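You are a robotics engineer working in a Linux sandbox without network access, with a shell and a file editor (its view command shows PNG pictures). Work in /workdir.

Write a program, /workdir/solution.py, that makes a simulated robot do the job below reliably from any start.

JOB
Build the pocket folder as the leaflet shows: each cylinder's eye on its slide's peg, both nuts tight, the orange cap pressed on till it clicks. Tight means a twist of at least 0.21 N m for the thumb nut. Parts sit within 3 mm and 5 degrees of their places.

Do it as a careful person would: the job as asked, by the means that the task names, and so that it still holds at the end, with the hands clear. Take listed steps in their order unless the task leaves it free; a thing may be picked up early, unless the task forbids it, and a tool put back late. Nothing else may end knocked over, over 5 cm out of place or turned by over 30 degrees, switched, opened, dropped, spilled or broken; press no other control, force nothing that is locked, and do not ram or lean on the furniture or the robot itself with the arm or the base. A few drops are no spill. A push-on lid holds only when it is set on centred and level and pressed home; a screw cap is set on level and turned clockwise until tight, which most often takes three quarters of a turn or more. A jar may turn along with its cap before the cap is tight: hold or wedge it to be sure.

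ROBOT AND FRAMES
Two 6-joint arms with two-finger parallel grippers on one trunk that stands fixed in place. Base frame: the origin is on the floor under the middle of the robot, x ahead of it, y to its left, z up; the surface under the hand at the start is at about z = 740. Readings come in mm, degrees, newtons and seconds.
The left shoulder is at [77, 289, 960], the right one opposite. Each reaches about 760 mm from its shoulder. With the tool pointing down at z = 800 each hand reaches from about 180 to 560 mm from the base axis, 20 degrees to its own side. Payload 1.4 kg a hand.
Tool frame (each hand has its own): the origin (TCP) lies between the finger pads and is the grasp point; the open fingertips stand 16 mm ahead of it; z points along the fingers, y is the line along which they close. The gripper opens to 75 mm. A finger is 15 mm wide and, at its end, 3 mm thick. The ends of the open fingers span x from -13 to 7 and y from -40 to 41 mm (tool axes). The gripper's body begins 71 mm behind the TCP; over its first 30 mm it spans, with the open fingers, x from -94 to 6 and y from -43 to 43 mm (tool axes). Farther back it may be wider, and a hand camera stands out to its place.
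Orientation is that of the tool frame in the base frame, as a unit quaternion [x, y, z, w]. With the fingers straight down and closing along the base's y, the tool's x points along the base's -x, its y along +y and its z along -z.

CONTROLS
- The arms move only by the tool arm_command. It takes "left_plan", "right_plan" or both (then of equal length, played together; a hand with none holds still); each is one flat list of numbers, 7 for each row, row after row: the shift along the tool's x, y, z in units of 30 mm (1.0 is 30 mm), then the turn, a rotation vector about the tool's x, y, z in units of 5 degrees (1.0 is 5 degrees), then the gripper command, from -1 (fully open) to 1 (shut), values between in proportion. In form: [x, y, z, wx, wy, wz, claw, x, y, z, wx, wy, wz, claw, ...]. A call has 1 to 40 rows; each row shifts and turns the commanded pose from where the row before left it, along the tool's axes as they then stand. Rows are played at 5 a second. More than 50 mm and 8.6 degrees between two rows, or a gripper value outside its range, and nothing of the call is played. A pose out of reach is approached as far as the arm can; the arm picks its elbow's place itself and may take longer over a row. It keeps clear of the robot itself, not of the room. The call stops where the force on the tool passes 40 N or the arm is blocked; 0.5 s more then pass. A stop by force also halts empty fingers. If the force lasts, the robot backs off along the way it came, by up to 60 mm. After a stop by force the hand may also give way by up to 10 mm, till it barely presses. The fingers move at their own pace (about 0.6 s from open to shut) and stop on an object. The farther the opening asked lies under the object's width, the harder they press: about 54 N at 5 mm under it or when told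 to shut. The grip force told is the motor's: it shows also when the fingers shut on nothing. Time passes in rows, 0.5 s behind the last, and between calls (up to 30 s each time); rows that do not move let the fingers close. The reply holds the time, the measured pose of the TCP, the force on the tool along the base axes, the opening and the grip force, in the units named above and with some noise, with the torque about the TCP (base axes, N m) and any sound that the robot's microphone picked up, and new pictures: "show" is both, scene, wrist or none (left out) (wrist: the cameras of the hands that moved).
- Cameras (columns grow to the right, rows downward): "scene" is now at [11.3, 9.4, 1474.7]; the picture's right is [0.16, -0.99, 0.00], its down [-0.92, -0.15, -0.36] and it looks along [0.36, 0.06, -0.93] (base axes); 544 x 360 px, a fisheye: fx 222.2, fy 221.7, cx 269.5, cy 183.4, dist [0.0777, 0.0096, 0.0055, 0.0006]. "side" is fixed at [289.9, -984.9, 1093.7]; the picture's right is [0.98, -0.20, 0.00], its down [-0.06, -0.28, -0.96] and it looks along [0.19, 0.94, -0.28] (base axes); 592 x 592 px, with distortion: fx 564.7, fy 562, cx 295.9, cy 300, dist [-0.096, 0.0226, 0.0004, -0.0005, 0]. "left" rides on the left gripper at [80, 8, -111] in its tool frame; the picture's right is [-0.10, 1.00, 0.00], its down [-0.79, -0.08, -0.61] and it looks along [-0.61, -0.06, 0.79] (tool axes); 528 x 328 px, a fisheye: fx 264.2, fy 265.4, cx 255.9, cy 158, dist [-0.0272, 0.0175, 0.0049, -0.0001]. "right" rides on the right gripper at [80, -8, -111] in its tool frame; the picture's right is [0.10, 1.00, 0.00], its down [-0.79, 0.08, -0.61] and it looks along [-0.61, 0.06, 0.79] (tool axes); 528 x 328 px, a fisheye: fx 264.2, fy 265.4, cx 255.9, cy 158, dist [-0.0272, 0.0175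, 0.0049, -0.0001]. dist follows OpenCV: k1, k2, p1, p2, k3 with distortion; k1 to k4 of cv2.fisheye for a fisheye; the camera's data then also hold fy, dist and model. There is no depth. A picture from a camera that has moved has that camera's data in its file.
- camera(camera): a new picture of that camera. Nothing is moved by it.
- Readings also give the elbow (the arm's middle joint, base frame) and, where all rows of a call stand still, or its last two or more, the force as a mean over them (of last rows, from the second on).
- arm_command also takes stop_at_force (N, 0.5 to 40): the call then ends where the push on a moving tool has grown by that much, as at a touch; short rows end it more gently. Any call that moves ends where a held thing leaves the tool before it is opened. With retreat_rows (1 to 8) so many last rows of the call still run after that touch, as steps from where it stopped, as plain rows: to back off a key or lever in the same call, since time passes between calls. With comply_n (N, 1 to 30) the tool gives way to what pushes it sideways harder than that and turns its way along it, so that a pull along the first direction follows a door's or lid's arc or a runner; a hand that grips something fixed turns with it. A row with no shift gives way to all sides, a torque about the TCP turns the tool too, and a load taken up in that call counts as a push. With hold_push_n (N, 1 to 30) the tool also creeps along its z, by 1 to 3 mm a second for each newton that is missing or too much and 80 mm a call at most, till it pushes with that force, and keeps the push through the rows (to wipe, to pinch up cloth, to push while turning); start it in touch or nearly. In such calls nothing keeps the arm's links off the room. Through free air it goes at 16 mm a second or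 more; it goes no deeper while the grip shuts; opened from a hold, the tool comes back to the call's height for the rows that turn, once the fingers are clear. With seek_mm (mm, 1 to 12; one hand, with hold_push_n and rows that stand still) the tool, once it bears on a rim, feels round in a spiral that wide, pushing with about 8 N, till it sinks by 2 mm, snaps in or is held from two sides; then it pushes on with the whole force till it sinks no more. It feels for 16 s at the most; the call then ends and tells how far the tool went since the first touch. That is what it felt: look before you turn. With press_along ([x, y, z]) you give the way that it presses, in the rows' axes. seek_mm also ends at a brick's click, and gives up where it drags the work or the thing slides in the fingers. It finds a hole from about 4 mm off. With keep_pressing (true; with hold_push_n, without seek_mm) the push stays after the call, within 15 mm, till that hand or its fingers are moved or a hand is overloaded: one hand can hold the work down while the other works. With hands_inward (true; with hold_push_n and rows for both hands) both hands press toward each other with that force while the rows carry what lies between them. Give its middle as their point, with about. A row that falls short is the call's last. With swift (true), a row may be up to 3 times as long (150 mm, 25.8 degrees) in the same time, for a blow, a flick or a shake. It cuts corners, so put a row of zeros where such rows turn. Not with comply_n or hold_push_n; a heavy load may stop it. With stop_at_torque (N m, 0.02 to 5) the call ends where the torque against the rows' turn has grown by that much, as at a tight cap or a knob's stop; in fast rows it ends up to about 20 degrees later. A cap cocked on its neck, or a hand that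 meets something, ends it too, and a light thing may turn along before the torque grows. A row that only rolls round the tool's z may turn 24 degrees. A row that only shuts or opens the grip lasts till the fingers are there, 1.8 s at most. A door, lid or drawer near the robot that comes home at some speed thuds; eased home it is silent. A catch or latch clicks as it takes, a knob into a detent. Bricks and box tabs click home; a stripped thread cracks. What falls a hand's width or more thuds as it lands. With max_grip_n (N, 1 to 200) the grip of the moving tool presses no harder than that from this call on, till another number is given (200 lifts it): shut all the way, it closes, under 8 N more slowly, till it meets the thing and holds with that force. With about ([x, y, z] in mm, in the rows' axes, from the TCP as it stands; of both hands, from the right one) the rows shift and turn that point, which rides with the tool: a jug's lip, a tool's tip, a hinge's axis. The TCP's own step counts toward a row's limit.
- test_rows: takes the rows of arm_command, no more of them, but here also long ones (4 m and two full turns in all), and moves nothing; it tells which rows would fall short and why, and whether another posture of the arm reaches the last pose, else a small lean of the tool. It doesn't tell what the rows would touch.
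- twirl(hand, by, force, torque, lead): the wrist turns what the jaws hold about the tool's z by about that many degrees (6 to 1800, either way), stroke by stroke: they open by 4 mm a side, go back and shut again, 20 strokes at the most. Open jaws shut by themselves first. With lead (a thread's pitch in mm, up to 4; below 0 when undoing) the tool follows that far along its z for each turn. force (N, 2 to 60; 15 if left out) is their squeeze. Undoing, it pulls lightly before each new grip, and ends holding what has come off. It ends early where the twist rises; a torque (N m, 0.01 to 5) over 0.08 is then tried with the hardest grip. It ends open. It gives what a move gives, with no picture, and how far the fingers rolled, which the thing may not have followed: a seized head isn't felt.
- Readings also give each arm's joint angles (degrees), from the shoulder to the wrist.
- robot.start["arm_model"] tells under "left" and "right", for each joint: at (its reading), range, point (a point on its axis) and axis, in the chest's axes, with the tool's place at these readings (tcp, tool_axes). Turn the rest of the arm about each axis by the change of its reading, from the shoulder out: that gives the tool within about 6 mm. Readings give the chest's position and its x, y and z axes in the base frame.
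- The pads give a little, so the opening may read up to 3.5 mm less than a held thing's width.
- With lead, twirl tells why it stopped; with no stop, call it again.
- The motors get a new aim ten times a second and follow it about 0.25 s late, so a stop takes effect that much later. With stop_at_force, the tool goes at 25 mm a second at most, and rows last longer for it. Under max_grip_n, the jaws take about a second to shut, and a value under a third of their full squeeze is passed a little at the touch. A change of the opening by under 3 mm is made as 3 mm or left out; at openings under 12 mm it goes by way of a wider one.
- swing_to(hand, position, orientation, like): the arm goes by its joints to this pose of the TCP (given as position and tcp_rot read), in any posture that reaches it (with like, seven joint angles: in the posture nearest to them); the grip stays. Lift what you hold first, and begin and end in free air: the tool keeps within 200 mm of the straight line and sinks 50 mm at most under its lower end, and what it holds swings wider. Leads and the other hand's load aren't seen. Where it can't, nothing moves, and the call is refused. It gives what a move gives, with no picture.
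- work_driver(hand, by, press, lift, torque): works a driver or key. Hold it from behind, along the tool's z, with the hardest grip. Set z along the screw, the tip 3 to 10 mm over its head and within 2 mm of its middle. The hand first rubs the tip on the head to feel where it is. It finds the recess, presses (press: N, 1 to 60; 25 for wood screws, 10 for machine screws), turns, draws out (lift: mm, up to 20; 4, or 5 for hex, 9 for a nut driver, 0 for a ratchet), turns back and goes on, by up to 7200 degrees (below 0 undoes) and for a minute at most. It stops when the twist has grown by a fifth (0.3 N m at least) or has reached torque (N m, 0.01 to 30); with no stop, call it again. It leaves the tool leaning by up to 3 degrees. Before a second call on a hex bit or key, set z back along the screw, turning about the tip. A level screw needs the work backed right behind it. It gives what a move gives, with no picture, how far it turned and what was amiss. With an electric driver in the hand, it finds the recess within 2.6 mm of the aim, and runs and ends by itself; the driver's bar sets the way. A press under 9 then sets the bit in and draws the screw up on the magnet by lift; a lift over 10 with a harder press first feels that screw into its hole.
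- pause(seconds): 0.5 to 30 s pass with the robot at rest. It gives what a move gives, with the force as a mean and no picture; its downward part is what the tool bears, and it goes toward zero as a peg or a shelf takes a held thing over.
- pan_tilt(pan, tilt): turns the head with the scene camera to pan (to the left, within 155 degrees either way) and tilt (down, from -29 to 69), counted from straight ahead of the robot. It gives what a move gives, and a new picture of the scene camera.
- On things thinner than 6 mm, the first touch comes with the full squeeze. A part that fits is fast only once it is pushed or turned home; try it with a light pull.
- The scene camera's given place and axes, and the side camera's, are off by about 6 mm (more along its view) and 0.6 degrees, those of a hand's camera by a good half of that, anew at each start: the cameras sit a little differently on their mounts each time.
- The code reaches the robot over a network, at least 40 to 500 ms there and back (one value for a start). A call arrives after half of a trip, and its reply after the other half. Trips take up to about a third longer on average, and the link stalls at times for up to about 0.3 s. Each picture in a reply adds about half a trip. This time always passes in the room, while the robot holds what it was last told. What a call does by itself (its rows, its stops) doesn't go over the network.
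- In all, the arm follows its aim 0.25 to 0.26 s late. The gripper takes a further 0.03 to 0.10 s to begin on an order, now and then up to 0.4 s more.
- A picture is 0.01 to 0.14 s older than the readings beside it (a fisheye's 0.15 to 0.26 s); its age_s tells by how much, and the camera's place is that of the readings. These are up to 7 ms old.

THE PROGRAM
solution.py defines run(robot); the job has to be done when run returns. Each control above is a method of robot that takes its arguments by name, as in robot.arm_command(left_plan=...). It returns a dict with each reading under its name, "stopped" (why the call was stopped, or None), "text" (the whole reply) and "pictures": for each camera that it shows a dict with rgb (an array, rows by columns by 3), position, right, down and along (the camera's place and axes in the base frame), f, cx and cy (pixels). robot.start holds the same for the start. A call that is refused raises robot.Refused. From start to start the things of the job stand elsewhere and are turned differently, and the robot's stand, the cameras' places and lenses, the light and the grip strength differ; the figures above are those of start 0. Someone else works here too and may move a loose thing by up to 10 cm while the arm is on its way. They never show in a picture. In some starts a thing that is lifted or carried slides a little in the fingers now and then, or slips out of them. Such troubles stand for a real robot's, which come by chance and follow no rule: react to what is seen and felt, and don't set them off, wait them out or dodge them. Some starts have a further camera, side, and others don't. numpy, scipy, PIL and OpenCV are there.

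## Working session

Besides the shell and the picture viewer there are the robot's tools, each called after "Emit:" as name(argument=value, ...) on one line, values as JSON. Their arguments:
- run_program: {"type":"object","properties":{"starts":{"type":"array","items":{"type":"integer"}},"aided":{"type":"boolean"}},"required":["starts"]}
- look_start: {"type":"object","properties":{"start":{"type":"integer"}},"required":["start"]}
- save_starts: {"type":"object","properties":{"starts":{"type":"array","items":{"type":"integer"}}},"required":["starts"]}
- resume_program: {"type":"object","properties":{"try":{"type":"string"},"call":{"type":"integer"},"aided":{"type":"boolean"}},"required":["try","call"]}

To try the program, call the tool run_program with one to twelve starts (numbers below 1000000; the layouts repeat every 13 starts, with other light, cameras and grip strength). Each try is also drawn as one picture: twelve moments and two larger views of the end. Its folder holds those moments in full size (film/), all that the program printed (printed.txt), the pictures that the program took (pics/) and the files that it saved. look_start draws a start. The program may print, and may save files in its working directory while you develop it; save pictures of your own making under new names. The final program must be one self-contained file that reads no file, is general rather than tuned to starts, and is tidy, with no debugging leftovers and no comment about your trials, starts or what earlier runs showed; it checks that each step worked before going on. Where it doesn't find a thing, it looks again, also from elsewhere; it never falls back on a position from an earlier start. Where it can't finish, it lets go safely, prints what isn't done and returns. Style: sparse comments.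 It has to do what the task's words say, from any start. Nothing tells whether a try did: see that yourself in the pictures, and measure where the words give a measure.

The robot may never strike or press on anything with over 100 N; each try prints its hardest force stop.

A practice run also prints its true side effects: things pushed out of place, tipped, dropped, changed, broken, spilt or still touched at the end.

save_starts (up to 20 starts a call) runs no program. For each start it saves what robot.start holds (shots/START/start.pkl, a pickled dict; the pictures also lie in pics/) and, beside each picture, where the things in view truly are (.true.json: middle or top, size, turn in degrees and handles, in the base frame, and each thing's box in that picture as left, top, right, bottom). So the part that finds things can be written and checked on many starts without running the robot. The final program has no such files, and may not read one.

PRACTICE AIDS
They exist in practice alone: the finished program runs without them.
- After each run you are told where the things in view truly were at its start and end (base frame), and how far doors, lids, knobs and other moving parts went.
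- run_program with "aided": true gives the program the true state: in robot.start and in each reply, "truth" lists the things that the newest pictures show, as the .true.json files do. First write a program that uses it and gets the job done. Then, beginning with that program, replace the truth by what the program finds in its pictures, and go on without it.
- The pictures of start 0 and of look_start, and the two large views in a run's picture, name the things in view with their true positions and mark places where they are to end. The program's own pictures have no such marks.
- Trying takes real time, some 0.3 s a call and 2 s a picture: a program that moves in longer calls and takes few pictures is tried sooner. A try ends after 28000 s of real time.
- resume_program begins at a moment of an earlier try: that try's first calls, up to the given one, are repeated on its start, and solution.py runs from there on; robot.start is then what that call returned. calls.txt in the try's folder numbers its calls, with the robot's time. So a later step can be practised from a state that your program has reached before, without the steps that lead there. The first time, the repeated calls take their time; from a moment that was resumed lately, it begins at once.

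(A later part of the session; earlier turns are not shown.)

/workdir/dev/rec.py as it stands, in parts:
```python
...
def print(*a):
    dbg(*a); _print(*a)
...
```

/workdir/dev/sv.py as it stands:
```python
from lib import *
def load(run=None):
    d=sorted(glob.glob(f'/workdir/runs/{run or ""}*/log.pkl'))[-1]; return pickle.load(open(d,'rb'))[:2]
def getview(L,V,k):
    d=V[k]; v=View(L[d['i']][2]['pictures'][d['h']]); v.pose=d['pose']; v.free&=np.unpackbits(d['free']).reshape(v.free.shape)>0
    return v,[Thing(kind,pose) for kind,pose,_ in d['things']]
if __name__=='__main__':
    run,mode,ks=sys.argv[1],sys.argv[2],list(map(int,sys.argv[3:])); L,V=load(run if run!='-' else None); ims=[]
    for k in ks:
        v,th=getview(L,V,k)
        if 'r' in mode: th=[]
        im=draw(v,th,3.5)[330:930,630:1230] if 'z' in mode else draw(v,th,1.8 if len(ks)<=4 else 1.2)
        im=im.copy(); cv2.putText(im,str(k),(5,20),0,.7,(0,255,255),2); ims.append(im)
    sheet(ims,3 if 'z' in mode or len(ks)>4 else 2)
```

View /workdir/runs/024_start1/film.png

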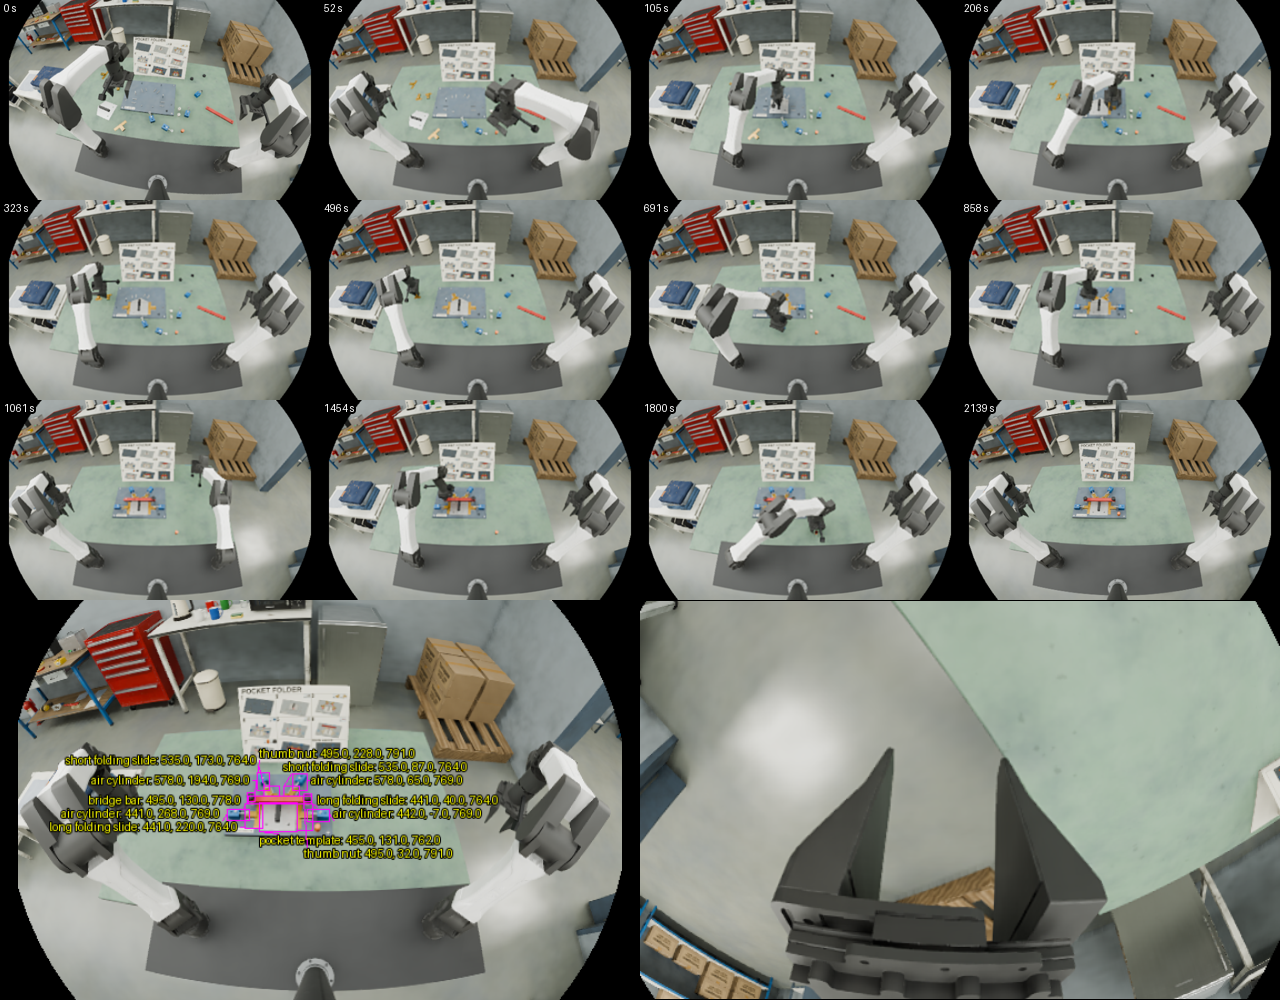

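```bash
cd /workdir; tail -12 runs/024_start4/calls.txt | cut -c1-420; cd dev; python3 - <<'E'
from sv import *
L,V=load('024_start4')
print(len(L))
for n,k,r in L[-4:]:
    print(n,{a:(np.array(b).reshape(-1,7).round(2) if 'plan' in a else b) for a,b in k.items()},r['left_position'],r['left_joint angles'],r['stopped'])
E
grep -v "poise" ../runs/024_start6/dbg.txt | tail -32 | cut -c1-250
```

```text
1909 3541.1 s arm_command
1910 3541.2 s camera
1911 3542.8 s arm_command
1912 3544.3 s arm_command
1913 3545.4 s arm_command
1914 3546.7 s arm_command
1915 3550.4 s arm_command
1916 3551.7 s arm_command
1917 3555.1 s arm_command
1918 3556.4 s arm_command
1919 3560.2 s arm_command
1920 3561.4 s arm_command
1921
arm_command {'left_plan': array([[-0.07, -0.05,  0.39,  0.28, -0.03,  0.06,  1.  ],
       [-0.  , -0.  ,  0.  ,  0.  ,  0.  , -0.  ,  1.  ]])} [538.6, 181.7, 847.8] [22.7, 55.0, 0.0, 56.8, 68.9, 101.4, -94.9] None
arm_command {'left_plan': array([[ 0.07,  0.04, -0.35, -0.15,  0.01, -0.03,  1.  ],
       [ 0.07,  0.04, -0.35, -0.15,  0.01, -0.03,  1.  ],
       [ 0.  ,  0.  , -0.  , -0.  ,  0.  , -0.  ,  1.  ]])} [537.3, 182.2, 854.5] [22.7, 54.9, 0.0, 55.4, 70.8, 101.4, -94.9] None
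arm_command {'left_plan': array([[-0.11, -0.14,  0.49,  0.4 , -0.02,  0.07,  1.  ],
       [ 0.  , -0.  ,  0.  ,  0.  ,  0.  , -0.  ,  1.  ]])} [536.8, 182.1, 853.8] [22.8, 55.0, 0.0, 55.5, 70.8, 101.4, -94.9] None
arm_command {'left_plan': array([[ 0.05, -0.02, -0.27,  0.03, -0.  ,  0.01,  1.  ],
       [-0.  , -0.  ,  0.  ,  0.  ,  0.  ,  0.  ,  1.  ]])} [534.2, 183.4, 856.8] [22.8, 55.0, 0.0, 54.8, 72.4, 101.4, -95.0] None
   look 34 #111 180s l [-1.3 -0.2 -0.5  0.1 -0.1 -0.1] lon:0.90/129
 over 0.9 [  1.98 -23.67  -2.8    1.62   0.15  -0.6 ] [(787, 330, 752, -18, 0)]
 pressed [ 0.74  0.26 -0.03 -0.21 -0.31  0.12] [-7.5, 0.2, 8.0] [(787, 330, 752, -18, 0)]
 dragged [-14.56  -0.22  -1.37  -0.02  -0.27  -0.01] [11.0, 0.8, -0.9] [(774, 330, 752, -18, 0)]
 dragged [-29.    -0.87  -0.88  -0.06  -0.22   0.02] [11.1, 0.9, -1.6] [(760, 329, 752, -19, 0)]
 dragged [-44.24  -1.76  -0.41  -0.02  -0.17  -0.05] [9.6, 0.8, -0.5] [(746, 328, 752, -19, 0)]
 dragged [-58.83  -2.46  -0.32  -0.08  -0.07   0.04] [8.4, -0.1, -0.7] [(731, 327, 752, -19, 0)]
   look 35 #121 195s l [ 0.5 -0.  -0.1  0.   0.   0.1] sho:0.97/62 lon:0.90/134
PLAN long slide [735.98 319.97 752.1 ] 7.3 left True 50.0 21.5 [ -6.  76.  45.  13.  73. -12.] [ 35.  63.  65.  17.  53. -38.]
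   look 36 #124 202s l [-0.7 -0.8  0.4  0.  -0.1  0.1] pla:0.72/35 sho:0.92/115 lon:0.95/129
   look 37 #127 207s l [-0.5  0.5 -0.3  0.3  0.1 -0.1] pla:0.57/27 lon:0.95/121
 down [-2.51 -0.13 -1.27 -0.1   0.11 -0.03] 2.7359325692231096
   look 38 #130 209s l [ 0.2  0.2 -0.1  0.1  0.1 -0.1] pla:0.55/25 lon:0.95/107
 shut 21.0 [3.92 0.63 0.31 0.87 0.94 0.29]
   look 39 #134 221s l [ 1.3 -0.7 -1.5 -0.   0.1  0. ] pla:0.71/265 lon:0.81/109 [ 0.2  0.  -0.8  0.   1.   0.1]
   look 40 #135 221s l [-0.   0.1 -0.1  0.   0.   0. ] pla:0.71/267 lon:0.88/108 [ 6.8 -0.4 -0.9 -0.1 -1.5 -0.2]
   look 41 #136 221s l [-0. -0.  0.  0.  0. -0.] pla:0.62/267 lon:0.88/109 [ 3.7 -0.4 -0.5 -0.  -0.8 -0.2]
   look 42 #140 229s l [ 0.3  0.   0.  -0.1  0.1 -0. ] pla:0.77/254 lon:0.80/109 [-0.1 -0.1 -0.  -0.1  0.1  0. ]
 lined 0.19 [ 1.78  2.38  8.09  0.73 -0.4  -0.05]
 down [-0.86 -1.02  1.32 -0.24  0.33 -0.02]
   look 43 #145 234s l [-0.3  0.9  0.8 -0.1 -0.1 -0. ] pla:0.82/237 lon:0.61/63 [-0.5 -0.2 -0.8 -0.   0.6 -0.3]
 touch [0 0] [-0.33 -0.64  0.46 -0.05  0.71 -0.35] [-4.3, 2.8, 6.6]
   look 44 #149 239s l [-0.  -0.5  0.3  0.  -0.   0.1] pla:0.75/339 lon:0.84/105
SEATED long slide True True [-3.99  0.32  0.01  0.13  1.31 -0.38] [(492, -101, 766, -91, 4)]
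Trying again: the long slide is not home.
Trying again: the long slide is out of reach.
Trying again: the long slide is out of reach.
Trying again: the long slide is out of reach.
Trying again: the long slide is out of reach.
Trying again: the long slide is out of reach.
Trying again: the long slide is out of reach.
Stopped: the long slide is out of reach. Not done: 1 x long slide, 2 x short slide, 4 x cylinder, 2 x sleeve, 1 x bar, 2 x nut, 1 x cap, tightening the nuts.
```

```bash
cd /workdir; grep -v "poise" runs/024_start5/dbg.txt | tail -42 | cut -c1-250; cat dev/lay.py dev/p1.py dev/p6.py
```

```text
   look 21 #62 110s l [-1.3 -1.   2.5 -0.  -0.1  0.2] pla:0.83/595 tem:0.99/213
SEATED template True True [-0.23  0.06  0.39  0.18 -0.17 -0.23] [(506, 80, 762, -90, 0)]
CHECKPOINT 62 before long slide 110s
PLAN long slide [483.07 534.72 752.1 ] 1.2 left True 10.0 42.3 [-30.  62.  59.  58.  99.  66.] [15. 53. 74. 46. 92. 14.]
   look 22 #65 117s l [ 0.2 -1.5  1.2  0.1  0.2  0.2] lon:0.88/149 sho:0.91/135 lon:0.96/61
   look 23 #69 124s l [ 0.  -0.2 -0.   0.1  0.   0. ] lon:0.92/152
 down [-0.24  0.21 -1.12  0.07  0.02 -0.1 ] 1.1473572700925843
   look 24 #71 126s l [ 0.1  0.3 -0.3  0.1  0.   0. ] lon:0.85/127
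 shut 42.4 [-0.09  0.11 -1.3  -0.02  0.06 -0.47]
   look 25 #75 136s l [ 0.1  0.5  0.6 -0.   0.1  0. ] pla:0.86/520 lon:0.88/127 [-0.4 -0.2 -0.4  0.  -0.   0.3]
   look 26 #77 139s l [ 0.1  0.   0.1  0.1  0.1 -0.1] pla:0.85/523 lon:0.87/127 [-0.1 -0.2 -0.2 -0.2 -0.1  0.2]
 lined 0.13 [-0.99 -3.98  9.03 -1.27  0.07  0.1 ]
   look 27 #82 144s l [-1.1  0.3 -0.1 -0.1 -0.1  0.1] pla:0.87/527 lon:0.88/101 [ 0.1 -0.2 -0.  -0.4 -0.2 -0.1]
 touch [0 0] [ 0.25 -0.41 -0.33 -0.36 -0.42  0.11] [-2.2, 0.7, 5.4]
   look 28 #86 149s l [ 0.1  0.3 -0.8  0.  -0.1  0.1] pla:0.86/509 lon:0.90/139
SEATED long slide True True [ 0.57  0.28  0.21  0.38  0.84 -0.15] [(491, 171, 764, 90, 0)]
CHECKPOINT 86 before long slide 149s
DRAG long slide [727.05 553.65 752.1 ] left 60 70.0 [-21.  85.  45. -17. 103.  94.] [-37.39 -14.22   0.  ] [ 5.3  49.96  4.49]
   look 29 #88 157s l [ 0.6 -0.3 -0.4  0.1  0.1 -0. ] lon:0.90/145
   look 30 #90 160s l [ 1.   0.3  0.6 -0.   0.1  0.1] lon:0.92/133
 over 1.4 [ -0.32 -18.2   -1.78   1.3    0.09  -0.38] [(732, 554, 752, -20, 0)]
 pressed [-0.48  2.26  0.61 -0.06 -0.4   0.25] [-4.2, -1.1, 6.6] [(732, 554, 752, -20, 0)]
 dragged [-19.08  -7.74  -1.67  -0.18  -0.21   0.16] [10.5, 3.9, -1.1] [(715, 547, 752, -20, 0)]
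 dragged [-37.61 -14.56  -0.92  -0.25  -0.23   0.22] [8.5, 4.7, -1.7] [(697, 539, 752, -19, 0)]
   look 31 #98 172s l [ 0.  -0.  -0.2  0.   0.1  0.1] sho:0.88/49 lon:0.87/146
DRAG long slide [691.43 540.28 752.1 ] left 60 65.0 [-25.  78.  56. -16.  86.  87.] [-19.74   3.19   0.  ] [ 2.76 52.53  1.31]
   look 32 #100 175s l [ 1.4 -0.3 -0.1  0.   0.2  0.1] lon:0.88/130
   look 33 #103 180s l [-0.5  0.7  0.7 -0.1 -0.  -0.1] lon:0.95/121
 over 2.7 [ -2.81 -13.36  -2.17   1.03  -0.36  -0.21] [(696, 539, 752, -19, 0)]
   look 34 #105 183s l [0.1 0.  0.  0.  0.1 0. ] lon:0.93/133
 over 0.7 [ -0.92 -15.71  -2.83   1.24  -0.44   0.06] [(696, 539, 752, -19, 0)]
 pressed [ 0.2   2.09  1.53  0.26 -0.49  0.61] [-0.9, 0.6, 6.7] [(696, 539, 752, -19, 0)]
 dragged [-18.75  -1.11  -1.62  -0.44  -0.3   -0.35] [9.8, 4.5, -2.0] [(679, 536, 752, -20, 0)]
   look 35 #112 193s l [-0.3  0.1 -0.2 -0.   0.   0.1] sho:0.90/52 lon:0.91/136
Trying again: the long slide is out of reach.
Trying again: the long slide is out of reach.
Trying again: the long slide is out of reach.
Trying again: the long slide is out of reach.
Trying again: the long slide is out of reach.
Trying again: the long slide is out of reach.
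Trying again: the long slide is out of reach.
Stopped: the long slide is out of reach. Not done: 1 x long slide, 2 x short slide, 4 x cylinder, 2 x sleeve, 1 x bar, 2 x nut, 1 x cap, tightening the nuts.
import json,glob,numpy as np,pickle,sys
def things(s):
    T={}
    for f in glob.glob(f'/workdir/shots/{s}/pics/*.true.json'):
        d=json.load(open(f)); d=d if isinstance(d,list) else d.get('things',d)
        for t in d: T[(t['name'],tuple(t['centre']))]=t
    return list(T.values())
if __name__=='__main__':
  for s in range(26):
    T=things(s); o=[]; lf=None
    for t in T:
        x,y,z=t['centre']; r=np.hypot(x-60,abs(y)-300)
        if t['name']=='leaflet': lf=(t['centre'],t['yaw'],t['size'])
        elif r>660: o.append(f"{t['name'].split()[-1][:3]}{t['name'][0]} {r:.0f} ({x:.0f},{y:.0f}) rel{(t['yaw']-np.degrees(np.arctan2(y-300*np.sign(y),x-60))+180)%360-180:.0f}")
    print(s,len(T),lf,'|',' | '.join(o))
from lib import *
import lay
from d1 import PL
LEAF={}
class Fake:
    def __init__(s): s.start=pickle.load(open('/workdir/shots/0/start.pkl','rb'))
def world(s):
    job=Job(Fake()); job.plate=Thing('plate',planar(*PL[s],DECK,0))
    if s==12: job.leaflet=Thing('leaflet',planar(740,-16,TABLE,0))
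    else:
        L,V=pickle.load(open(f'/workdir/runs/013_start{s}/log.pkl','rb')); v=View(L[3][2]['pictures']['scene']); p=find_plate(v); job.leaflet=find_leaflet(v,p); job.leaflet.pose=job.plate.pose@inv(p.pose)@job.leaflet.pose
    job.parts=[Thing(KIND[t['name']],planar(*t['centre'][:2],TABLE,t['yaw'])) for t in lay.things(s) if t['name'] in KIND]
    return job
if __name__=='__main__':
 for s in map(int,sys.argv[1:]):
    job=world(s); t0=time.time(); out=[]
    for kind,seats in job.todo.items():
        n=0
        while seats and n<20:
            n+=1
            goals=np.vstack([variants(kind,job.plate.pose@seat) for seat in seats])
            plans=[job.plan(p,goals)+(p,) for p in job.loose(kind)]
            if not plans: out.append('MISSING'); break
            cost,hand,goal,direct,part=min(plans,key=lambda p:p[0])
            if not hand:
                r=np.hypot(part.middle[0]-60,abs(part.middle[1])-300)
                try:
                    t1=time.time(); arm,op,T,d=plan_drag(job.arms,part,job.scene(part)); q=arm.joints_for(T); out.append(f'[{kind[:3]} r{r:.0f} {time.time()-t1:.1f}s op{op} tip{(inv(part.pose)@T@[2,-np.sign(T[2,1])*(op/2+2.8),16,1])[:3].round()} lean{tilt(T@FLIP):.0f} q3={q[2]:.0f} q6={q[5]:.0f} d{norm(d):.0f}]'); part.pose=shift(*d)@part.pose
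                except Trouble: out.append(f'[{kind[:3]} FAIL {r:.0f}]'); seats.pop(); job.parts.remove(part)
                continue
            arm,G,w=hand
            out.append(f'{kind[:3]}{"" if direct else "*"}{"X" if w==39.7 else ""}{arm.name[0]}{tilt(G@FLIP):.0f}:{cost:.0f}'); part.pose=goal; job.busy=arm
            if direct: part.seat=goal; del seats[int(np.argmin([norm((job.plate.pose@seat-goal)[:3,3]) for seat in seats]))]
    print(s,f'{time.time()-t0:.0f}s',*out,flush=True)
from p1 import *
for s in map(int,sys.argv[1:]):
    job=world(s)
    for part in job.loose():
        r=np.hypot(part.middle[0]-60,abs(part.middle[1])-300)
        if r<705: continue
        order=list(STEPS)
        scene=[t for t in job.scene(part) if t.kind not in order or order.index(t.kind)>order.index(part.kind)]
        t1=time.time()
        try:
            arm,op,T,d=plan_drag(job.arms,part,scene); q=arm.joints_for(T); out=unit(outward(arm,part.middle))
            tip=(T@[2,-np.sign(T[2,1])*(op/2+2.8),16,1])[:3]
            print(s,f'{part.kind} r{r:.0f} {time.time()-t1:.1f}s op{op} tip{carry(inv(part.pose),tip[None])[0].round()} out{(tip-part.middle)@out:.0f} lean{tilt(T@FLIP):.0f} q3={q[2]:.0f} q6={q[5]:.0f} d{d.round()} outdir{(out@part.pose[:3,:3]).round(1)}')
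        except Trouble: print(s,part.kind,r,'FAIL',time.time()-t1)
```

```bash
cd /workdir; grep -l "seek_mm\|comply_n\|hold_push" dev/*.py dev/src_021/* 2>/dev/null; grep -n "seek_mm" dev/*.py | cut -c1-220; grep -rl "seek\|feels\|felt" runs/*/printed.txt | head; cat dev/b1.py dev/b2.py; grep -v poise runs/024_start4/dbg.txt | awk '/PLAN sleeve/{c++} c==1' | head -60 | cut -c1-200
```

```text
dev/e5.py
dev/e5.py:31:    r=a.call('arm_command',**{a.name+'_plan':[0,0,0,0,0,0,a.grip]*3},hold_push_n=push,seek_mm=mm,press_along=down.tolist())
from sv import *
from d1 import PL
run=sys.argv[1]; s=int(run.split('start')[1])%13; L,V=load(run)
P=planar(round((PL[s][0]+2.3)/50)*50-2.3,round((PL[s][1]+20)/50)*50-20,DECK,0); rows=[]
for k,d in enumerate(V):
    r=L[d['i']][2]; plate=d['things'][0][1]
    for kind,pose,sup in d['things'][2:]:
        t=Thing(kind,pose); m=carry(inv(plate),t.middle[None])[0]
        if sup and sup[0]>0.5 and abs(m[0])<131 and abs(m[1])<185 and kind in STEPS and norm(t.middle-d['pose'][:3,3])<175:
            tr=[x for x in r.get('truth',[]) if KIND.get(x['name'])==kind]
            if not tr: continue
            x=min(tr,key=lambda x:norm(np.array(x['centre'])-t.middle)); e=m-carry(inv(P),np.array([x['centre']],float))[0]
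            C=inv(plate)@d['pose']; to=unit(m-C[:3,3])
            seat=min(range(len(STEPS[kind][0])),key=lambda j:norm(STEPS[kind][0][j][:2,3]-m[:2]))
            rows.append(((kind,seat,d['h'],int(round(bearing(to)/15)*15),int(round(np.degrees(np.arcsin(-to[2]))/10)*10)),k,e,to,x['tilt'],sup,d['things'][0][2]))
from itertools import groupby
for key,g in groupby(rows,lambda r:r[0]):
    g=list(g)
    if len(g)<3: continue
    E=np.array([r[2] for r in g]); to=g[0][3]; h=unit(to*[1,1,0]); side=np.cross(UP,h)
    print(key,f'v{g[0][1]}-{g[-1][1]} n{len(g)}','along/side/z',np.c_[E@h,E@side,E[:,2]].mean(0),'sd',np.c_[E@h,E@side,E[:,2]].std(0),'w',int(np.mean([r[5][1] for r in g])),int(np.mean([r[6][1] for r in g])))
from sv import *
from d1 import PL
run=sys.argv[1]; s=int(run.split('start')[1])%13; L,V=load(run); kind0=sys.argv[2]
P=planar(round((PL[s][0]+2.3)/50)*50-2.3,round((PL[s][1]+20)/50)*50-20,DECK,0); o=[]
for k in range(int(sys.argv[3]),int(sys.argv[4])):
    d=V[k]; r=L[d['i']][2]; plate=d['things'][0][1]
    for kind,pose,sup in d['things'][2:]:
        t=Thing(kind,pose)
        if kind==kind0 and sup and norm(t.middle-d['pose'][:3,3])<200:
            tr=[x for x in r.get('truth',[]) if KIND.get(x['name'])==kind]
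            x=min(tr,key=lambda x:norm(np.array(x['centre'])-t.middle)); e=carry(P@inv(plate),t.middle[None])[0]-x['centre']; to=unit(t.middle-d['pose'][:3,3]); h=unit(to*[1,1,0])
            v,th=getview(L,V,k); me=min([u for u in th if u.kind==kind],key=lambda u:norm(u.middle-t.middle))
            for _ in range(2): fit(v,np.zeros((6,6)),[],{me:sigmas(3,3,3,.5,.5,0)},th)
            o.append(f'{k}: {e@h:.1f}/{e[2]:.1f} d{norm(t.middle-d["pose"][:3,3]):.1f} free{norm(me.middle-d["pose"][:3,3]):.1f} t{x["tilt"]}/{tilt(pose):.0f}')
print(' | '.join(o))
PLAN sleeve [ 532.2  -289.39  750.7 ] 2.6 right True 30.0 18.0 [  7.  56.  71.  53. 118.  82.] [ 28.  59.  64.  29.  82. -14.]
   look 121 #574 1114s r [ 0.  -0.5 -1.1  0.2  0.1 -0. ] bar:0.96/82 nut:0.72/48 sle:0.95/77
   look 122 #577 1119s r [-0.3 -0.3  0.9 -0.1 -0.1 -0. ] sle:0.90/81
 down [-3.34  0.78 -1.55 -0.18  0.01  0.18] 3.0083334804841115
   look 123 #581 1123s r [ 0.1 -0.1  0.1 -0.  -0.   0. ] sle:0.81/53
 shut 16.8 [-0.65  0.27  3.38  0.81  0.08 -0.34]
   look 124 #585 1134s r [-0.3 -1.  -0.4 -0.1 -0.1  0. ] pla:0.83/309 sle:0.87/54 [-0.2  0.6  0.2  0.8  0.5 -0. ]
   look 125 #595 1157s r [-0.1 -0.3 -0.1 -0.1 -0.1 -0.1] pla:0.84/313 sle:0.96/54 [-0.1  0.3  0.1  0.2  0.2 -0. ]
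 lined 0.36 [ 0.39 -2.8  10.68 -0.96  0.29 -0.01]
 down [ 0.42  2.31 40.33  0.83  0.23 -0.04]
 down [ 0.62  0.87 32.29  0.32  0.    0.05]
   look 126 #600 1163s r [ 1.3  0.6  0.  -0.1  0.  -0. ] pla:0.79/298 sle:0.97/55 [ 0.   0.1  0.   0.2  0.2 -0. ]
 touch [0 0] [ 0.64  1.15 32.23  0.34  0.3  -0.01] [1.8, 0.6, 10.7]
 down [ 1.03  0.83 32.73  0.27 -0.11 -0.05]
   look 127 #604 1171s r [-0.3 -0.  -0.2 -0.  -0.   0. ] pla:0.77/298 sle:0.97/55 [-0.   0.1  0.   0.1 -0.   0. ]
 touch [0 0] [ 0.6   1.27 32.34  0.27 -0.15 -0.09] [-2.7, -2.1, 8.2]
 down [-0.01  0.6  32.63  0.11 -0.16 -0.16]
   look 128 #608 1178s r [-0.2 -0.  -0.1 -0.  -0.1  0. ] pla:0.79/297 sle:0.97/55 [ 0.  -0.  -0.1  0.1 -0.  -0. ]
 touch [0 0] [ 0.3   1.03 32.33  0.19 -0.21 -0.18] [-0.4, -0.4, 10.6]
 down [-0.75  0.7  32.64  0.21  0.36 -0.38]
   look 129 #612 1186s r [ 0.5 -0.1 -0.   0.   0.1  0. ] pla:0.78/295 sle:0.97/55 [ 0.  -0.  -0.   0.1 -0.   0. ]
 touch [0 0] [ 0.31  0.97 32.29  0.33  0.01 -0.14] [1.2, 0.6, 9.5]
   look 130 #616 1192s r [-0.9 -0.8 -0.3  0.  -0.1 -0.1] pla:0.81/316 sle:0.92/54 [-0.1  0.2  0.1  0.1  0.2  0. ]
 lined 1.62 [-1.54 -2.28  9.26 -0.81  0.24  0.  ]
   look 131 #622 1205s r [-0.3 -0.2 -0.1 -0.   0.   0. ] pla:0.82/313 sle:0.94/54 [-0.   0.1  0.  -0.   0.1 -0. ]
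 lined 0.49 [-0.13 -3.06  9.37 -1.19  0.08  0.03]
 stands [ 0.24 -0.28 46.   -0.1   0.03  0.09]
   look 132 #628 1212s r [ 0.3  0.4  0.3 -0.2 -0.  -0. ] pla:0.84/309 sle:0.94/54 [-0.1  0.1  0.1 -0.   0.1  0. ]
 touch [0 0] [-0.23 -0.72 46.53 -0.29  0.15  0.11] [-5.9, -3.8, 7.4]
   look 133 #634 1222s r [-0.5 -0.8 -0.1  0.  -0.  -0. ] pla:0.82/317 sle:0.97/55 [ 0.  -0.1  0.  -0.1 -0.1 -0. ]
 lined 0.55 [-0.51 -1.67  6.2  -1.09  0.03  0.02]
 stands [-0.91 -0.58 46.08 -0.43  0.07  0.09]
   look 134 #640 1228s r [ 0.3  0.5  0.  -0.1  0.  -0. ] pla:0.82/308 sle:0.94/55 [-0.   0.1  0.1  0.  -0.   0. ]
 touch [0.7 0. ] [-0.74 -0.64 46.4  -0.52  0.06  0.08] [-1.3, -1.6, 7.1]
   look 135 #646 1239s r [-0.4 -1.  -0.1  0.   0.   0. ] pla:0.81/317 sle:0.94/54 [-0.   0.1  0.   0.2  0.   0. ]
 lined 0.76 [-0.66 -2.    8.1  -0.81  0.03 -0.1 ]
   look 136 #650 1247s r [ 0.1  0.1 -0.2 -0.  -0.  -0. ] pla:0.81/315 sle:0.92/54 [-0.   0.1  0.   0.1  0.   0. ]
 lined 0.4 [ 0.43 -2.26  8.64 -0.74  0.12 -0.04]
 stands [ 1.34 -0.18 46.03  0.18  0.05 -0.02]
   look 137 #656 1254s r [ 0.2  0.6 -0.  -0.1 -0.1  0. ] pla:0.81/306 sle:0.96/54 [-0.   0.   0.   0.1  0.   0. ]
 touch [-0.6  0.6] [ 1.18 -0.5  46.48  0.32  0.09 -0.08] [-3.9, -2.8, 7.9]
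   look 138 #671 1287s r [-0.4 -0.4  0.  -0.1  0.  -0. ] pla:0.82/312 sle:0.83/54 [ 0.  -0.   0.  -0.1 -0.1 -0. ]
 lined 1.94 [-0.92 -4.52 10.25 -1.58  0.01  0.08]
   look 139 #678 1302s r [ 0.1 -0.6 -0.3  0.1 -0.   0.1] pla:0.81/313 sle:0.96/54 [ 0.   0.  -0.   0.1  0.  -0. ]
 lined 0.47 [ 0.3  -2.4  10.09 -0.73  0.2  -0.3 ]
 stands [-0.4   0.61 46.11  0.27  0.12 -0.23]
   look 140 #684 1309s r [ 1.   0.8  0.4 -0.2  0.  -0.1] pla:0.81/306 sle:0.96/54 [-0.  -0.   0.  -0.1  0.   0. ]
 touch [ 0.1 -0.9] [-0.66  0.13 46.56  0.06  0.14 -0.26] [0.6, 1.2, 7.8]
   look 141 #692 1324s r [-1.1 -0.9 -0.4  0.1 -0.1 -0. ] pla:0.81/313 sle:0.87/54 [-0.1  0.   0.1 -0.2 -0.   0. ]
 lined 1.05 [-0.99 -2.93  9.96 -1.3   0.1   0.19]
   look 142 #700 1342s r [ 0.1 -0.  -0.  -0.1 -0.  -0. ] pla:0.80/314 sle:0.96/54 [ 0.   0.1 -0.   0.1 -0.  -0. ]
 lined 0.67 [-0.28 -1.9   8.94 -0.83 -0.06 -0.22]
 stands [ 0.24 -0.47 46.35  0.11 -0.04 -0.14]
   look 143 #706 1349s r [ 0.8  0.5  0.1 -0.1  0.1  0. ] pla:0.82/305 sle:0.96/54 [ 0.   0.  -0.   0.2  0.  -0. ]
 touch [0.6 0.8] [ 0.14 -0.62 46.56  0.14 -0.05 -0.17] [-1.6, 0.1, 7.7]
   look 144 #714 1365s r [-0.6 -0.5 -0.3  0.  -0.1  0. ] pla:0.81/312 sle:0.87/54 [-0.  0.  0. -0. -0.  0.]
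 lined 1.46 [-1.41 -3.18 11.11 -0.99 -0.12 -0.17]
   look 145 #719 1375s r [-0.2 -0.5  0.2 -0.   0.  -0.1] pla:0.82/313 sle:0.94/54 [ 0.  -0.  -0.   0.1  0.1 -0. ]
 lined 0.74 [-0.4  -3.07  8.94 -0.94  0.08 -0.06]
 stands [-0.05  0.4  46.01 -0.01  0.17 -0.11]
```

```bash
cd /workdir; cat dev/e5.py | cut -c1-220; ls -la runs/0{08,09,10,11,14}*/printed.txt; cd dev; python3 b2.py 024_start4 sleeve 121 150; python3 sv.py 024_start4 z 125 126 129 131 132 134
```

```text
def park(a): a.swing(shift(300,500*a.side,950)@pointing(40*a.side,0))
def setup(R,which):
    arms=[Arm(R,h) for h in SIDE]
    for a in arms: park(a)
    r=R.pan_tilt(pan=0,tilt=58); head=View(r['pictures']['scene']); plate=find_plate(head)
    parts=[Thing(KIND[t['name']],planar(*t['centre'][:2],TABLE,t['yaw'])) for t in r['truth'] if t['name'] in KIND]
    a=arms[which]; s=a.side; c=plate.pose[:3,3]
    for dx,dy,z,hd,ln in [(-190,120,900,-20,0),(-120,130,860,-70,10),(-100,60,850,20,20),(-60,150,850,-50,35)]:
        a.move(shift(c[0]+dx,c[1]+s*dy,z)@pointing(s*hd,ln)); a.look([plate],[plate],{})
    return a,plate,parts
def take(a,plate,parts,part,seat,maxlean=90):
    G,W,C=grasps(part.kind); scene=[plate]+[p for p in parts if p is not part]
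    seats=seat@turn(2,np.arange(0,360,10)) if part.kind in('sleeve','nut','cap') else seat[None]
    cost=C+reach_cost(a,part.pose@G)+reach_cost(a,seats[:,None]@G)
    c,(k,i)=cheapest(cost,lambda k,i:room_cost(a,part.pose@G[i],W[i]+14,scene,3)+room_cost(a,seats[k]@G[i],W[i]+8,scene,1))
    g=G[i]; seat=seats[k]; print('grasp',c,tilt(g@FLIP),a.joints_for(part.pose@g),a.joints_for(seat@g))
    a.grip=1-(W[i]+14)/37.5
    T=shift(z=35)@part.pose@g; a.move(T,route(a,T,scene+[part]))
    a.look(scene,[plate],{part:sigmas(8,8,.05,.05,.05,8 if len(seats)==1 else .01)})
    a.arrive(shift(z=20)@part.pose@g); print('hover',err(a.pose,part.pose@g))
    a.glide(shift(z=1)@part.pose@g); print('down',err(a.pose,part.pose@g))
    a.look(scene,[plate],{part:sigmas(2,2,.05,.05,.05,2 if len(seats)==1 else .01)}); print('down',err(a.pose,part.pose@g))
    a.shut(); print('shut',a.opening,a.reply[a.name+'_finger_force'],err(a.pose,part.pose@g))
    a.look(scene,[plate],{part:sigmas(2,2,.05,.05,.05,2 if len(seats)==1 else .01)}); print('shut',err(a.pose,part.pose@g))
    a.held=part; a.hold=inv(a.pose)@part.pose
    a.glide(shift(z=35)@a.pose)
    a.look(scene,[plate],{part:sigmas(1,1,1,1,1,1)})
    return seat,scene
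def seek(a,push,mm):
    down=a.pose[:3,:3].T@-UP
    r=a.call('arm_command',**{a.name+'_plan':[0,0,0,0,0,0,a.grip]*3},hold_push_n=push,seek_mm=mm,press_along=down.tolist())
    print('SEEK',r['clock'],r['stopped'],[l for l in r['text'].split('\n') if not l.startswith(('left_','right_','chest','head'))])
def run(robot):
    R=Rec(robot)
    try:
        a,plate,parts=setup(R,1)
        part=min([p for p in parts if p.kind=='sleeve'],key=lambda p:p.pose[0,3])
        seat,scene=take(a,plate,parts,part,plate.pose@shift(*STUDS[1]))
        H=44; hs=sigmas(1,1,1,1,1,1)
        T=shift(z=H+15)@seat@inv(a.hold); a.move(T,route(a,T,scene)); a.look(scene,[plate],{part:hs})
        for n,(dx,dy) in enumerate([(0,0),(1.5,0),(0,2),(-2,-1),(0,0),(3,0)]):
            for k in range(3):
                a.arrive(shift(dx,dy,H+3)@seat@inv(a.hold))
                if k==0: a.look(scene,[plate],{part:hs})
                print('hover',err(a.pose@a.hold,seat))
            if n in (0,4):
                for k in range(5):
                    a.play([a.aim+a.joints_for(shift(z=-2.5)@a.pose,a.slack)-a.q]); print('step',err(a.pose@a.hold,seat),a.reply['right_contact_force'])
            else:
                print(a.reply['clock']); seek(a,8,4); print('after',err(a.pose@a.hold,seat),a.reply['right_contact_force'])
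            a.look(scene,[plate],{part:hs}); print('seen',err(a.pose@a.hold,seat),truth(R.log[-1][2],'sleeve'))
            if n not in (0,4): a.aim=a.q
            a.glide(shift(z=H+25-(a.pose@a.hold)[2,3]+DECK)@a.pose)
            if n not in (0,4): a.swing(shift(z=H+30)@seat@inv(a.hold))
    finally:
        pickle.dump((R.log,VIEWS),open('log.pkl','wb'))
-rw-r--r-- 1 agent agent  5693 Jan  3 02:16 runs/008_start0/printed.txt
-rw-r--r-- 1 agent agent  5876 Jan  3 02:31 runs/009_start1/printed.txt
-rw-r--r-- 1 agent agent     0 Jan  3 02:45 runs/010_start1/printed.txt
-rw-r--r-- 1 agent agent  6086 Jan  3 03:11 runs/011_start0/printed.txt
-rw-r--r-- 1 agent agent 15728 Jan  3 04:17 runs/014_start0/printed.txt
121: 1.9/-0.3 d179.0 free178.2 t0/0 | 122: 0.8/-0.3 d143.8 free143.6 t0/0 | 123: 0.4/-0.3 d140.8 free140.7 t1/0 | 124: -1.6/0.4 d140.4 free138.6 t1/1 | 125: -0.9/1.4 d140.1 free139.4 t2/1 | 126: -1.6/0.9 d140.0 free140.0 t1/0 | 127: -1.8/1.0 d139.9 free139.7 t1/0 | 128: -1.6/1.0 d140.0 free140.3 t1/0 | 129: -1.5/1.0 d140.1 free140.2 t1/0 | 130: -1.9/1.0 d139.9 free139.2 t2/1 | 131: -1.6/1.1 d139.8 free139.5 t2/1 | 132: -1.6/1.2 d139.6 free139.1 t1/0 | 133: -1.8/0.9 d139.6 free139.6 t2/1 | 134: -1.8/1.1 d139.5 free139.2 t1/1 | 135: -2.0/0.8 d139.4 free139.3 t2/1 | 136: -2.8/0.3 d139.3 free139.0 t2/1 | 137: -2.7/1.2 d139.2 free139.2 t1/0 | 138: -2.5/1.0 d139.2 free139.1 t3/2 | 139: -2.6/0.8 d139.3 free139.4 t2/1 | 140: -2.4/1.3 d139.2 free139.3 t1/0 | 141: -2.3/0.7 d139.1 free138.7 t2/1 | 142: -2.3/0.6 d139.1 free139.2 t2/1 | 143: -2.2/1.3 d139.2 free139.2 t1/0 | 144: -2.7/1.8 d139.1 free138.9 t2/1 | 145: -1.9/0.6 d139.2 free139.3 t2/1 | 146: -2.3/1.1 d139.1 free139.0 t1/0 | 147: -2.2/1.0 d139.1 free139.2 t2/1 | 148: -2.7/0.8 d139.1 free138.8 t2/1 | 149: -2.5/1.3 d139.0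 free139.1 t0/1
```

View /workdir/v/a.png

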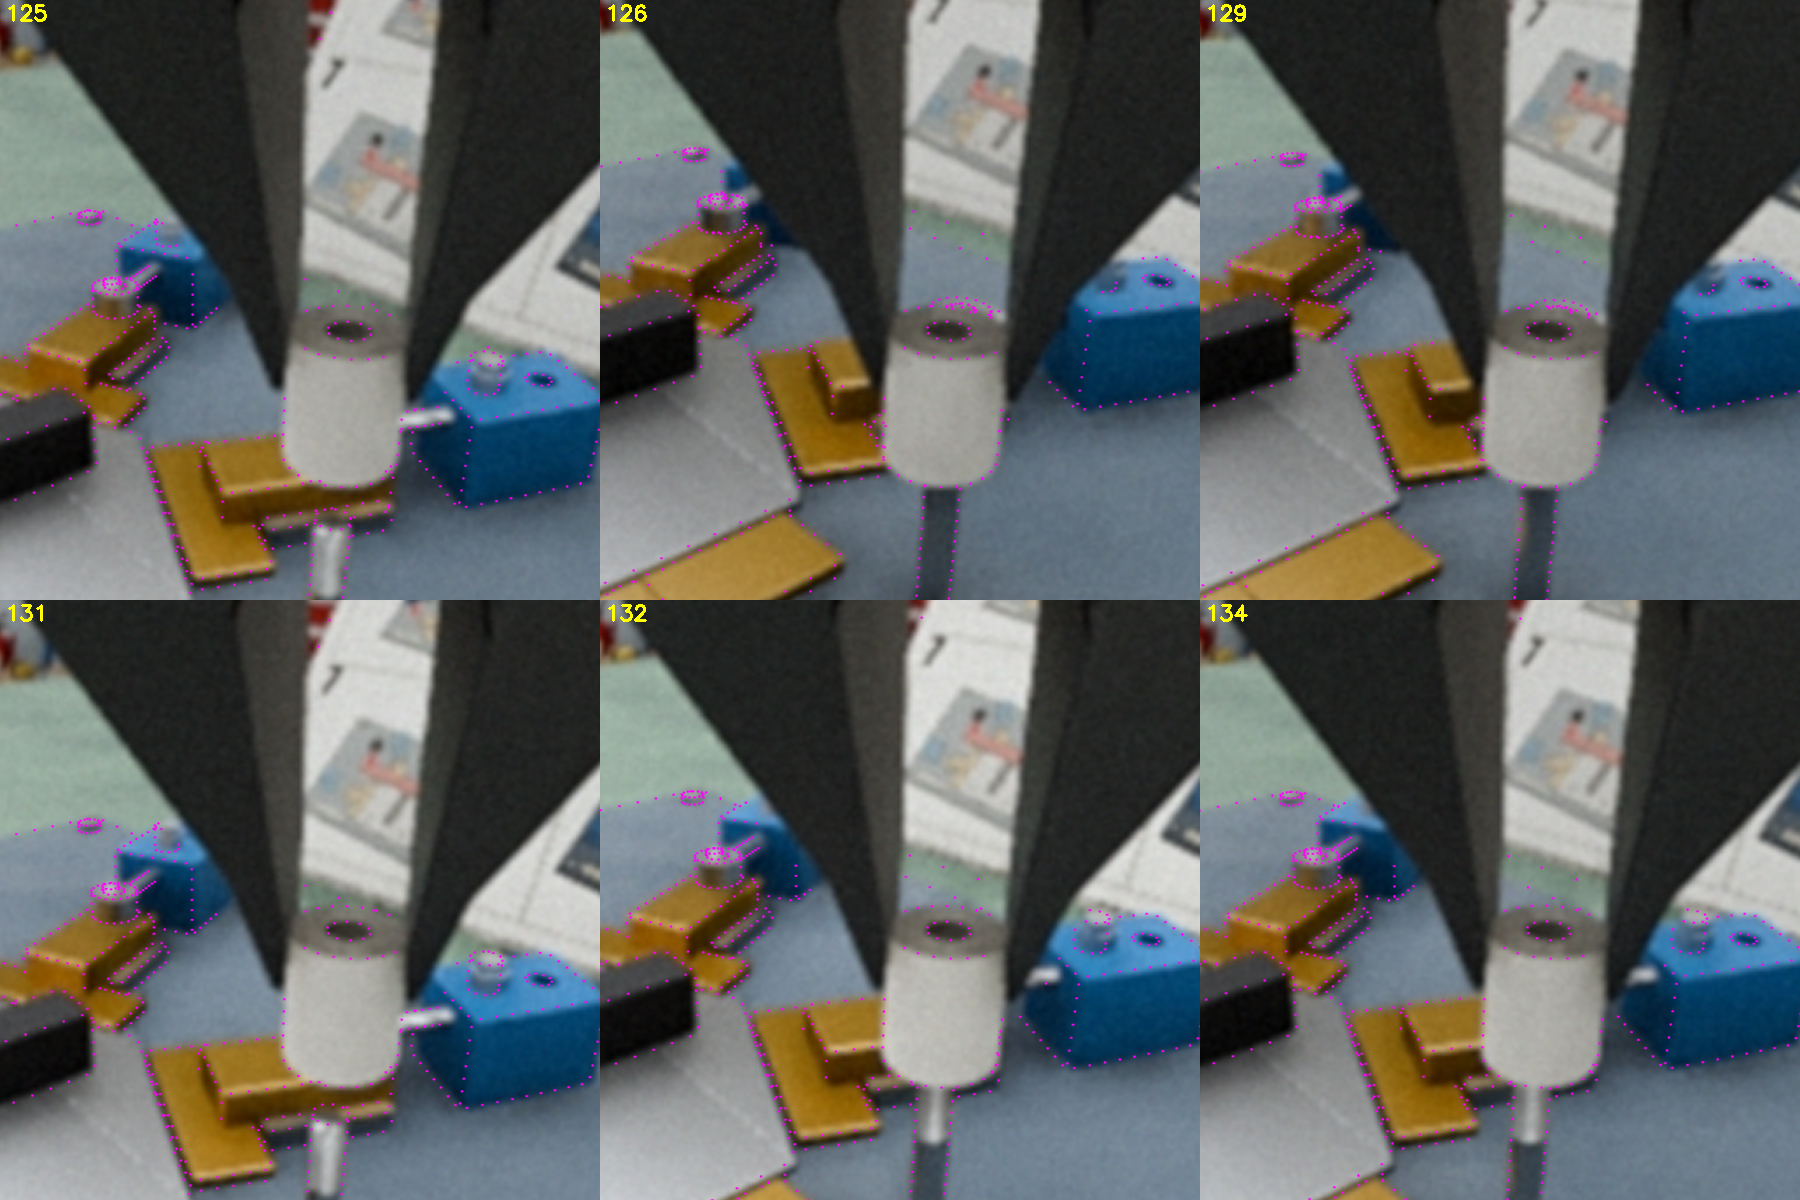

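```bash
cd /workdir; cut -c1-330 runs/008_start0/printed.txt | grep -v "^   look" | tail -50
```

```text
(array([-29.51066777,  46.99017166,  89.03716526,  34.1870627 ,
       119.59745505, -19.24921939]), np.float64(107.37535133006452))
1 right [ 380. -590.  790.] [-6.9  1.9  3.4] [1.34 0.25 0.12] None [-7.0, 2.2, 1.5] [-30.1  45.6  90.4  34.7 118.5 -19.9]
(array([ -26.02530142,   41.44282856,  106.17634197,   24.57366604,
        120.13068928, -105.27724766]), np.float64(158.87774316636586))
3 right [ 380. -590.  790.] [ -4.4   0.2 -10.4] [ 1.43  0.84 -0.57] None [6.0, -3.1, -2.4] [ -26.6   42.9  105.7   25.   119.2 -105.1]
(array([-29.51066777,  46.99017166,  89.03716526,  34.1870627 ,
       119.59745505, -19.24921939]), np.float64(107.37535133006452))
5 right [ 380. -590.  790.] [2.1 3.1 5. ] [ 0.04 -0.63  0.75] None [-7.6, 3.4, 1.4] [-29.1  45.7  90.   33.8 119.2 -19.6]
7 right [ 330 -300  950] [ 6.3 -4.6 -3. ] [-0.69 -0.46  0.34] None [5.0, -1.4, 1.0] [ -0.4  10.5 100.5  68.5  90.7  -0.7]
(260, -300, 760) 0 0 8 every row is in reach
(260, -300, 760) 20 0 8 right hand would fall short: row 3, 7, 8 (row 3: the arm would meet the robot's body; short by 7.0 mm and 1.0 degrees; no clear posture reaches the last pose from here; it does with the tool turned by [-20.0, 21.0, -7.0] degrees about the base axes)
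(260, -300, 760) 0 90 12 every row is in reach
(260, -300, 760) -15 0 8 every row is in reach
(230, -300, 760) 0 0 9 every row is in reach
(230, -300, 760) 20 0 9 right hand would fall short: row 4, 5, 6, 7, 8, 9 (row 4: the arm would meet the robot's body; short by 38.0 mm and 5.0 degrees; no clear posture reaches the last pose from here; it does with the tool turned by [-20.0, 21.0, -7.0] degrees about the base axes)
(230, -300, 760) 0 90 12 every row is in reach
(230, -300, 760) -15 0 9 every row is in reach
(200, -300, 760) 0 0 9 right hand would fall short: row 4, 5, 6, 7, 8, 9 (row 4: the arm would meet the robot's body; short by 29.0 mm and 0.0 degrees; no clear posture reaches the last pose from here; it does with the tool turned by [-11.0, 11.0, 0.0] degrees about the base axes)
(200, -300, 760) 20 0 9 right hand would fall short: row 3, 4, 5, 6, 7, 8, 9 (row 3: the arm would meet the robot's body; short by 16.0 mm and 2.0 degrees; no clear posture reaches the last pose from here; it does with the tool turned by [-20.0, 21.0, -7.0] degrees about the base axes)
(200, -300, 760) 0 90 12 right hand would fall short: row 7, 8, 9, 10, 11, 12 (row 7: the arm would meet the robot's body; short by 9.0 mm and 5.0 degrees; no clear posture reaches the last pose from here; it does with the tool turned by [0.0, 30.0, 0.0] degrees about the base axes)
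(200, -300, 760) -15 0 9 every row is in reach
(230, -100, 760) 0 0 12 every row is in reach
(230, -100, 760) 20 0 12 right hand would fall short: row 11, 12 (row 11: the arm would meet the robot's body; short by 11.0 mm and 0.0 degrees; no clear posture reaches the last pose from here; it does with the tool turned by [0.0, 30.0, 0.0] degrees about the base axes)
(230, -100, 760) 0 90 12 every row is in reach
(230, -100, 760) -15 0 12 every row is in reach
(200, -100, 760) 0 0 12 every row is in reach
(200, -100, 760) 20 0 12 right hand would fall short: row 11, 12 (row 11: the arm would meet the robot's body; short by 11.0 mm and 0.0 degrees; no clear posture reaches the last pose from here; it does with the tool turned by [0.0, 30.0, 0.0] degrees about the base axes)
(200, -100, 760) 0 90 12 right hand would fall short: row 7, 8, 9, 10, 11, 12 (row 7: the arm would meet the robot's body; short by 9.0 mm and 3.0 degrees; no clear posture reaches the last pose from here; it does with the tool turned by [0.0, 30.0, 0.0] degrees about the base axes)
(200, -100, 760) -15 0 12 every row is in reach
(170, -450, 760) 0 0 10 right hand would fall short: row 6, 7, 8, 9, 10 (row 6: the arm would meet the robot's body; short by 9.0 mm and 0.0 degrees; no clear posture reaches the last pose from here; it does with the tool turned by [-11.0, 11.0, 0.0] degrees about the base axes)
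(170, -450, 760) 20 0 10 right hand would fall short: row 6, 7, 8, 9, 10 (row 6: the arm would meet the robot's body; short by 19.0 mm and 0.0 degrees; no clear posture reaches the last pose from here; it does with the tool turned by [0.0, 30.0, 0.0] degrees about the base axes)
UNREACH [ 170. -450.  860.] [ -44.  -21.  150.   52.   90. -134.] 323.0829307215449
(170, -450, 760) 0 90 12 right hand would fall short: row 7, 8, 9, 10, 11, 12 (row 7: joint 6 at its end (1 is at the shoulder); short by 22.0 mm and 10.0 degrees; no clear posture reaches the last pose from here)
(170, -450, 760) -15 0 10 right hand would fall short: row 5, 6, 7, 8, 9, 10 (row 5: the arm would meet the robot's body; short by 6.0 mm and 0.0 degrees; another posture of the arm reaches the last pose)
(250, 0, 760) 0 0 13 right hand would fall short: row 7, 8 (row 7: the arm would meet the other arm; short by 11.0 mm and 0.0 degrees; no clear posture reaches the last pose from here; it does with the tool turned by [0.0, 15.0, 0.0] degrees about the base axes)
(250, 0, 760) 20 0 13 right hand would fall short: row 7, 8, 13 (row 7: the arm would meet the other arm; short by 22.0 mm and 2.0 degrees; no clear posture reaches the last pose from here; it does with the tool turned by [0.0, 30.0, 0.0] degrees about the base axes)
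(250, 0, 760) 0 90 13 right hand would fall short: row 6, 7, 8, 9, 10, 11, 12, 13 (row 6: the arm would meet the other arm; short by 11.0 mm and 3.0 degrees; another posture of the arm reaches the last pose)
(250, 0, 760) -15 0 13 right hand would fall short: row 8 (row 8: the arm would meet the other arm; short by 41.0 mm and 2.0 degrees; another posture of the arm reaches the last pose)
```

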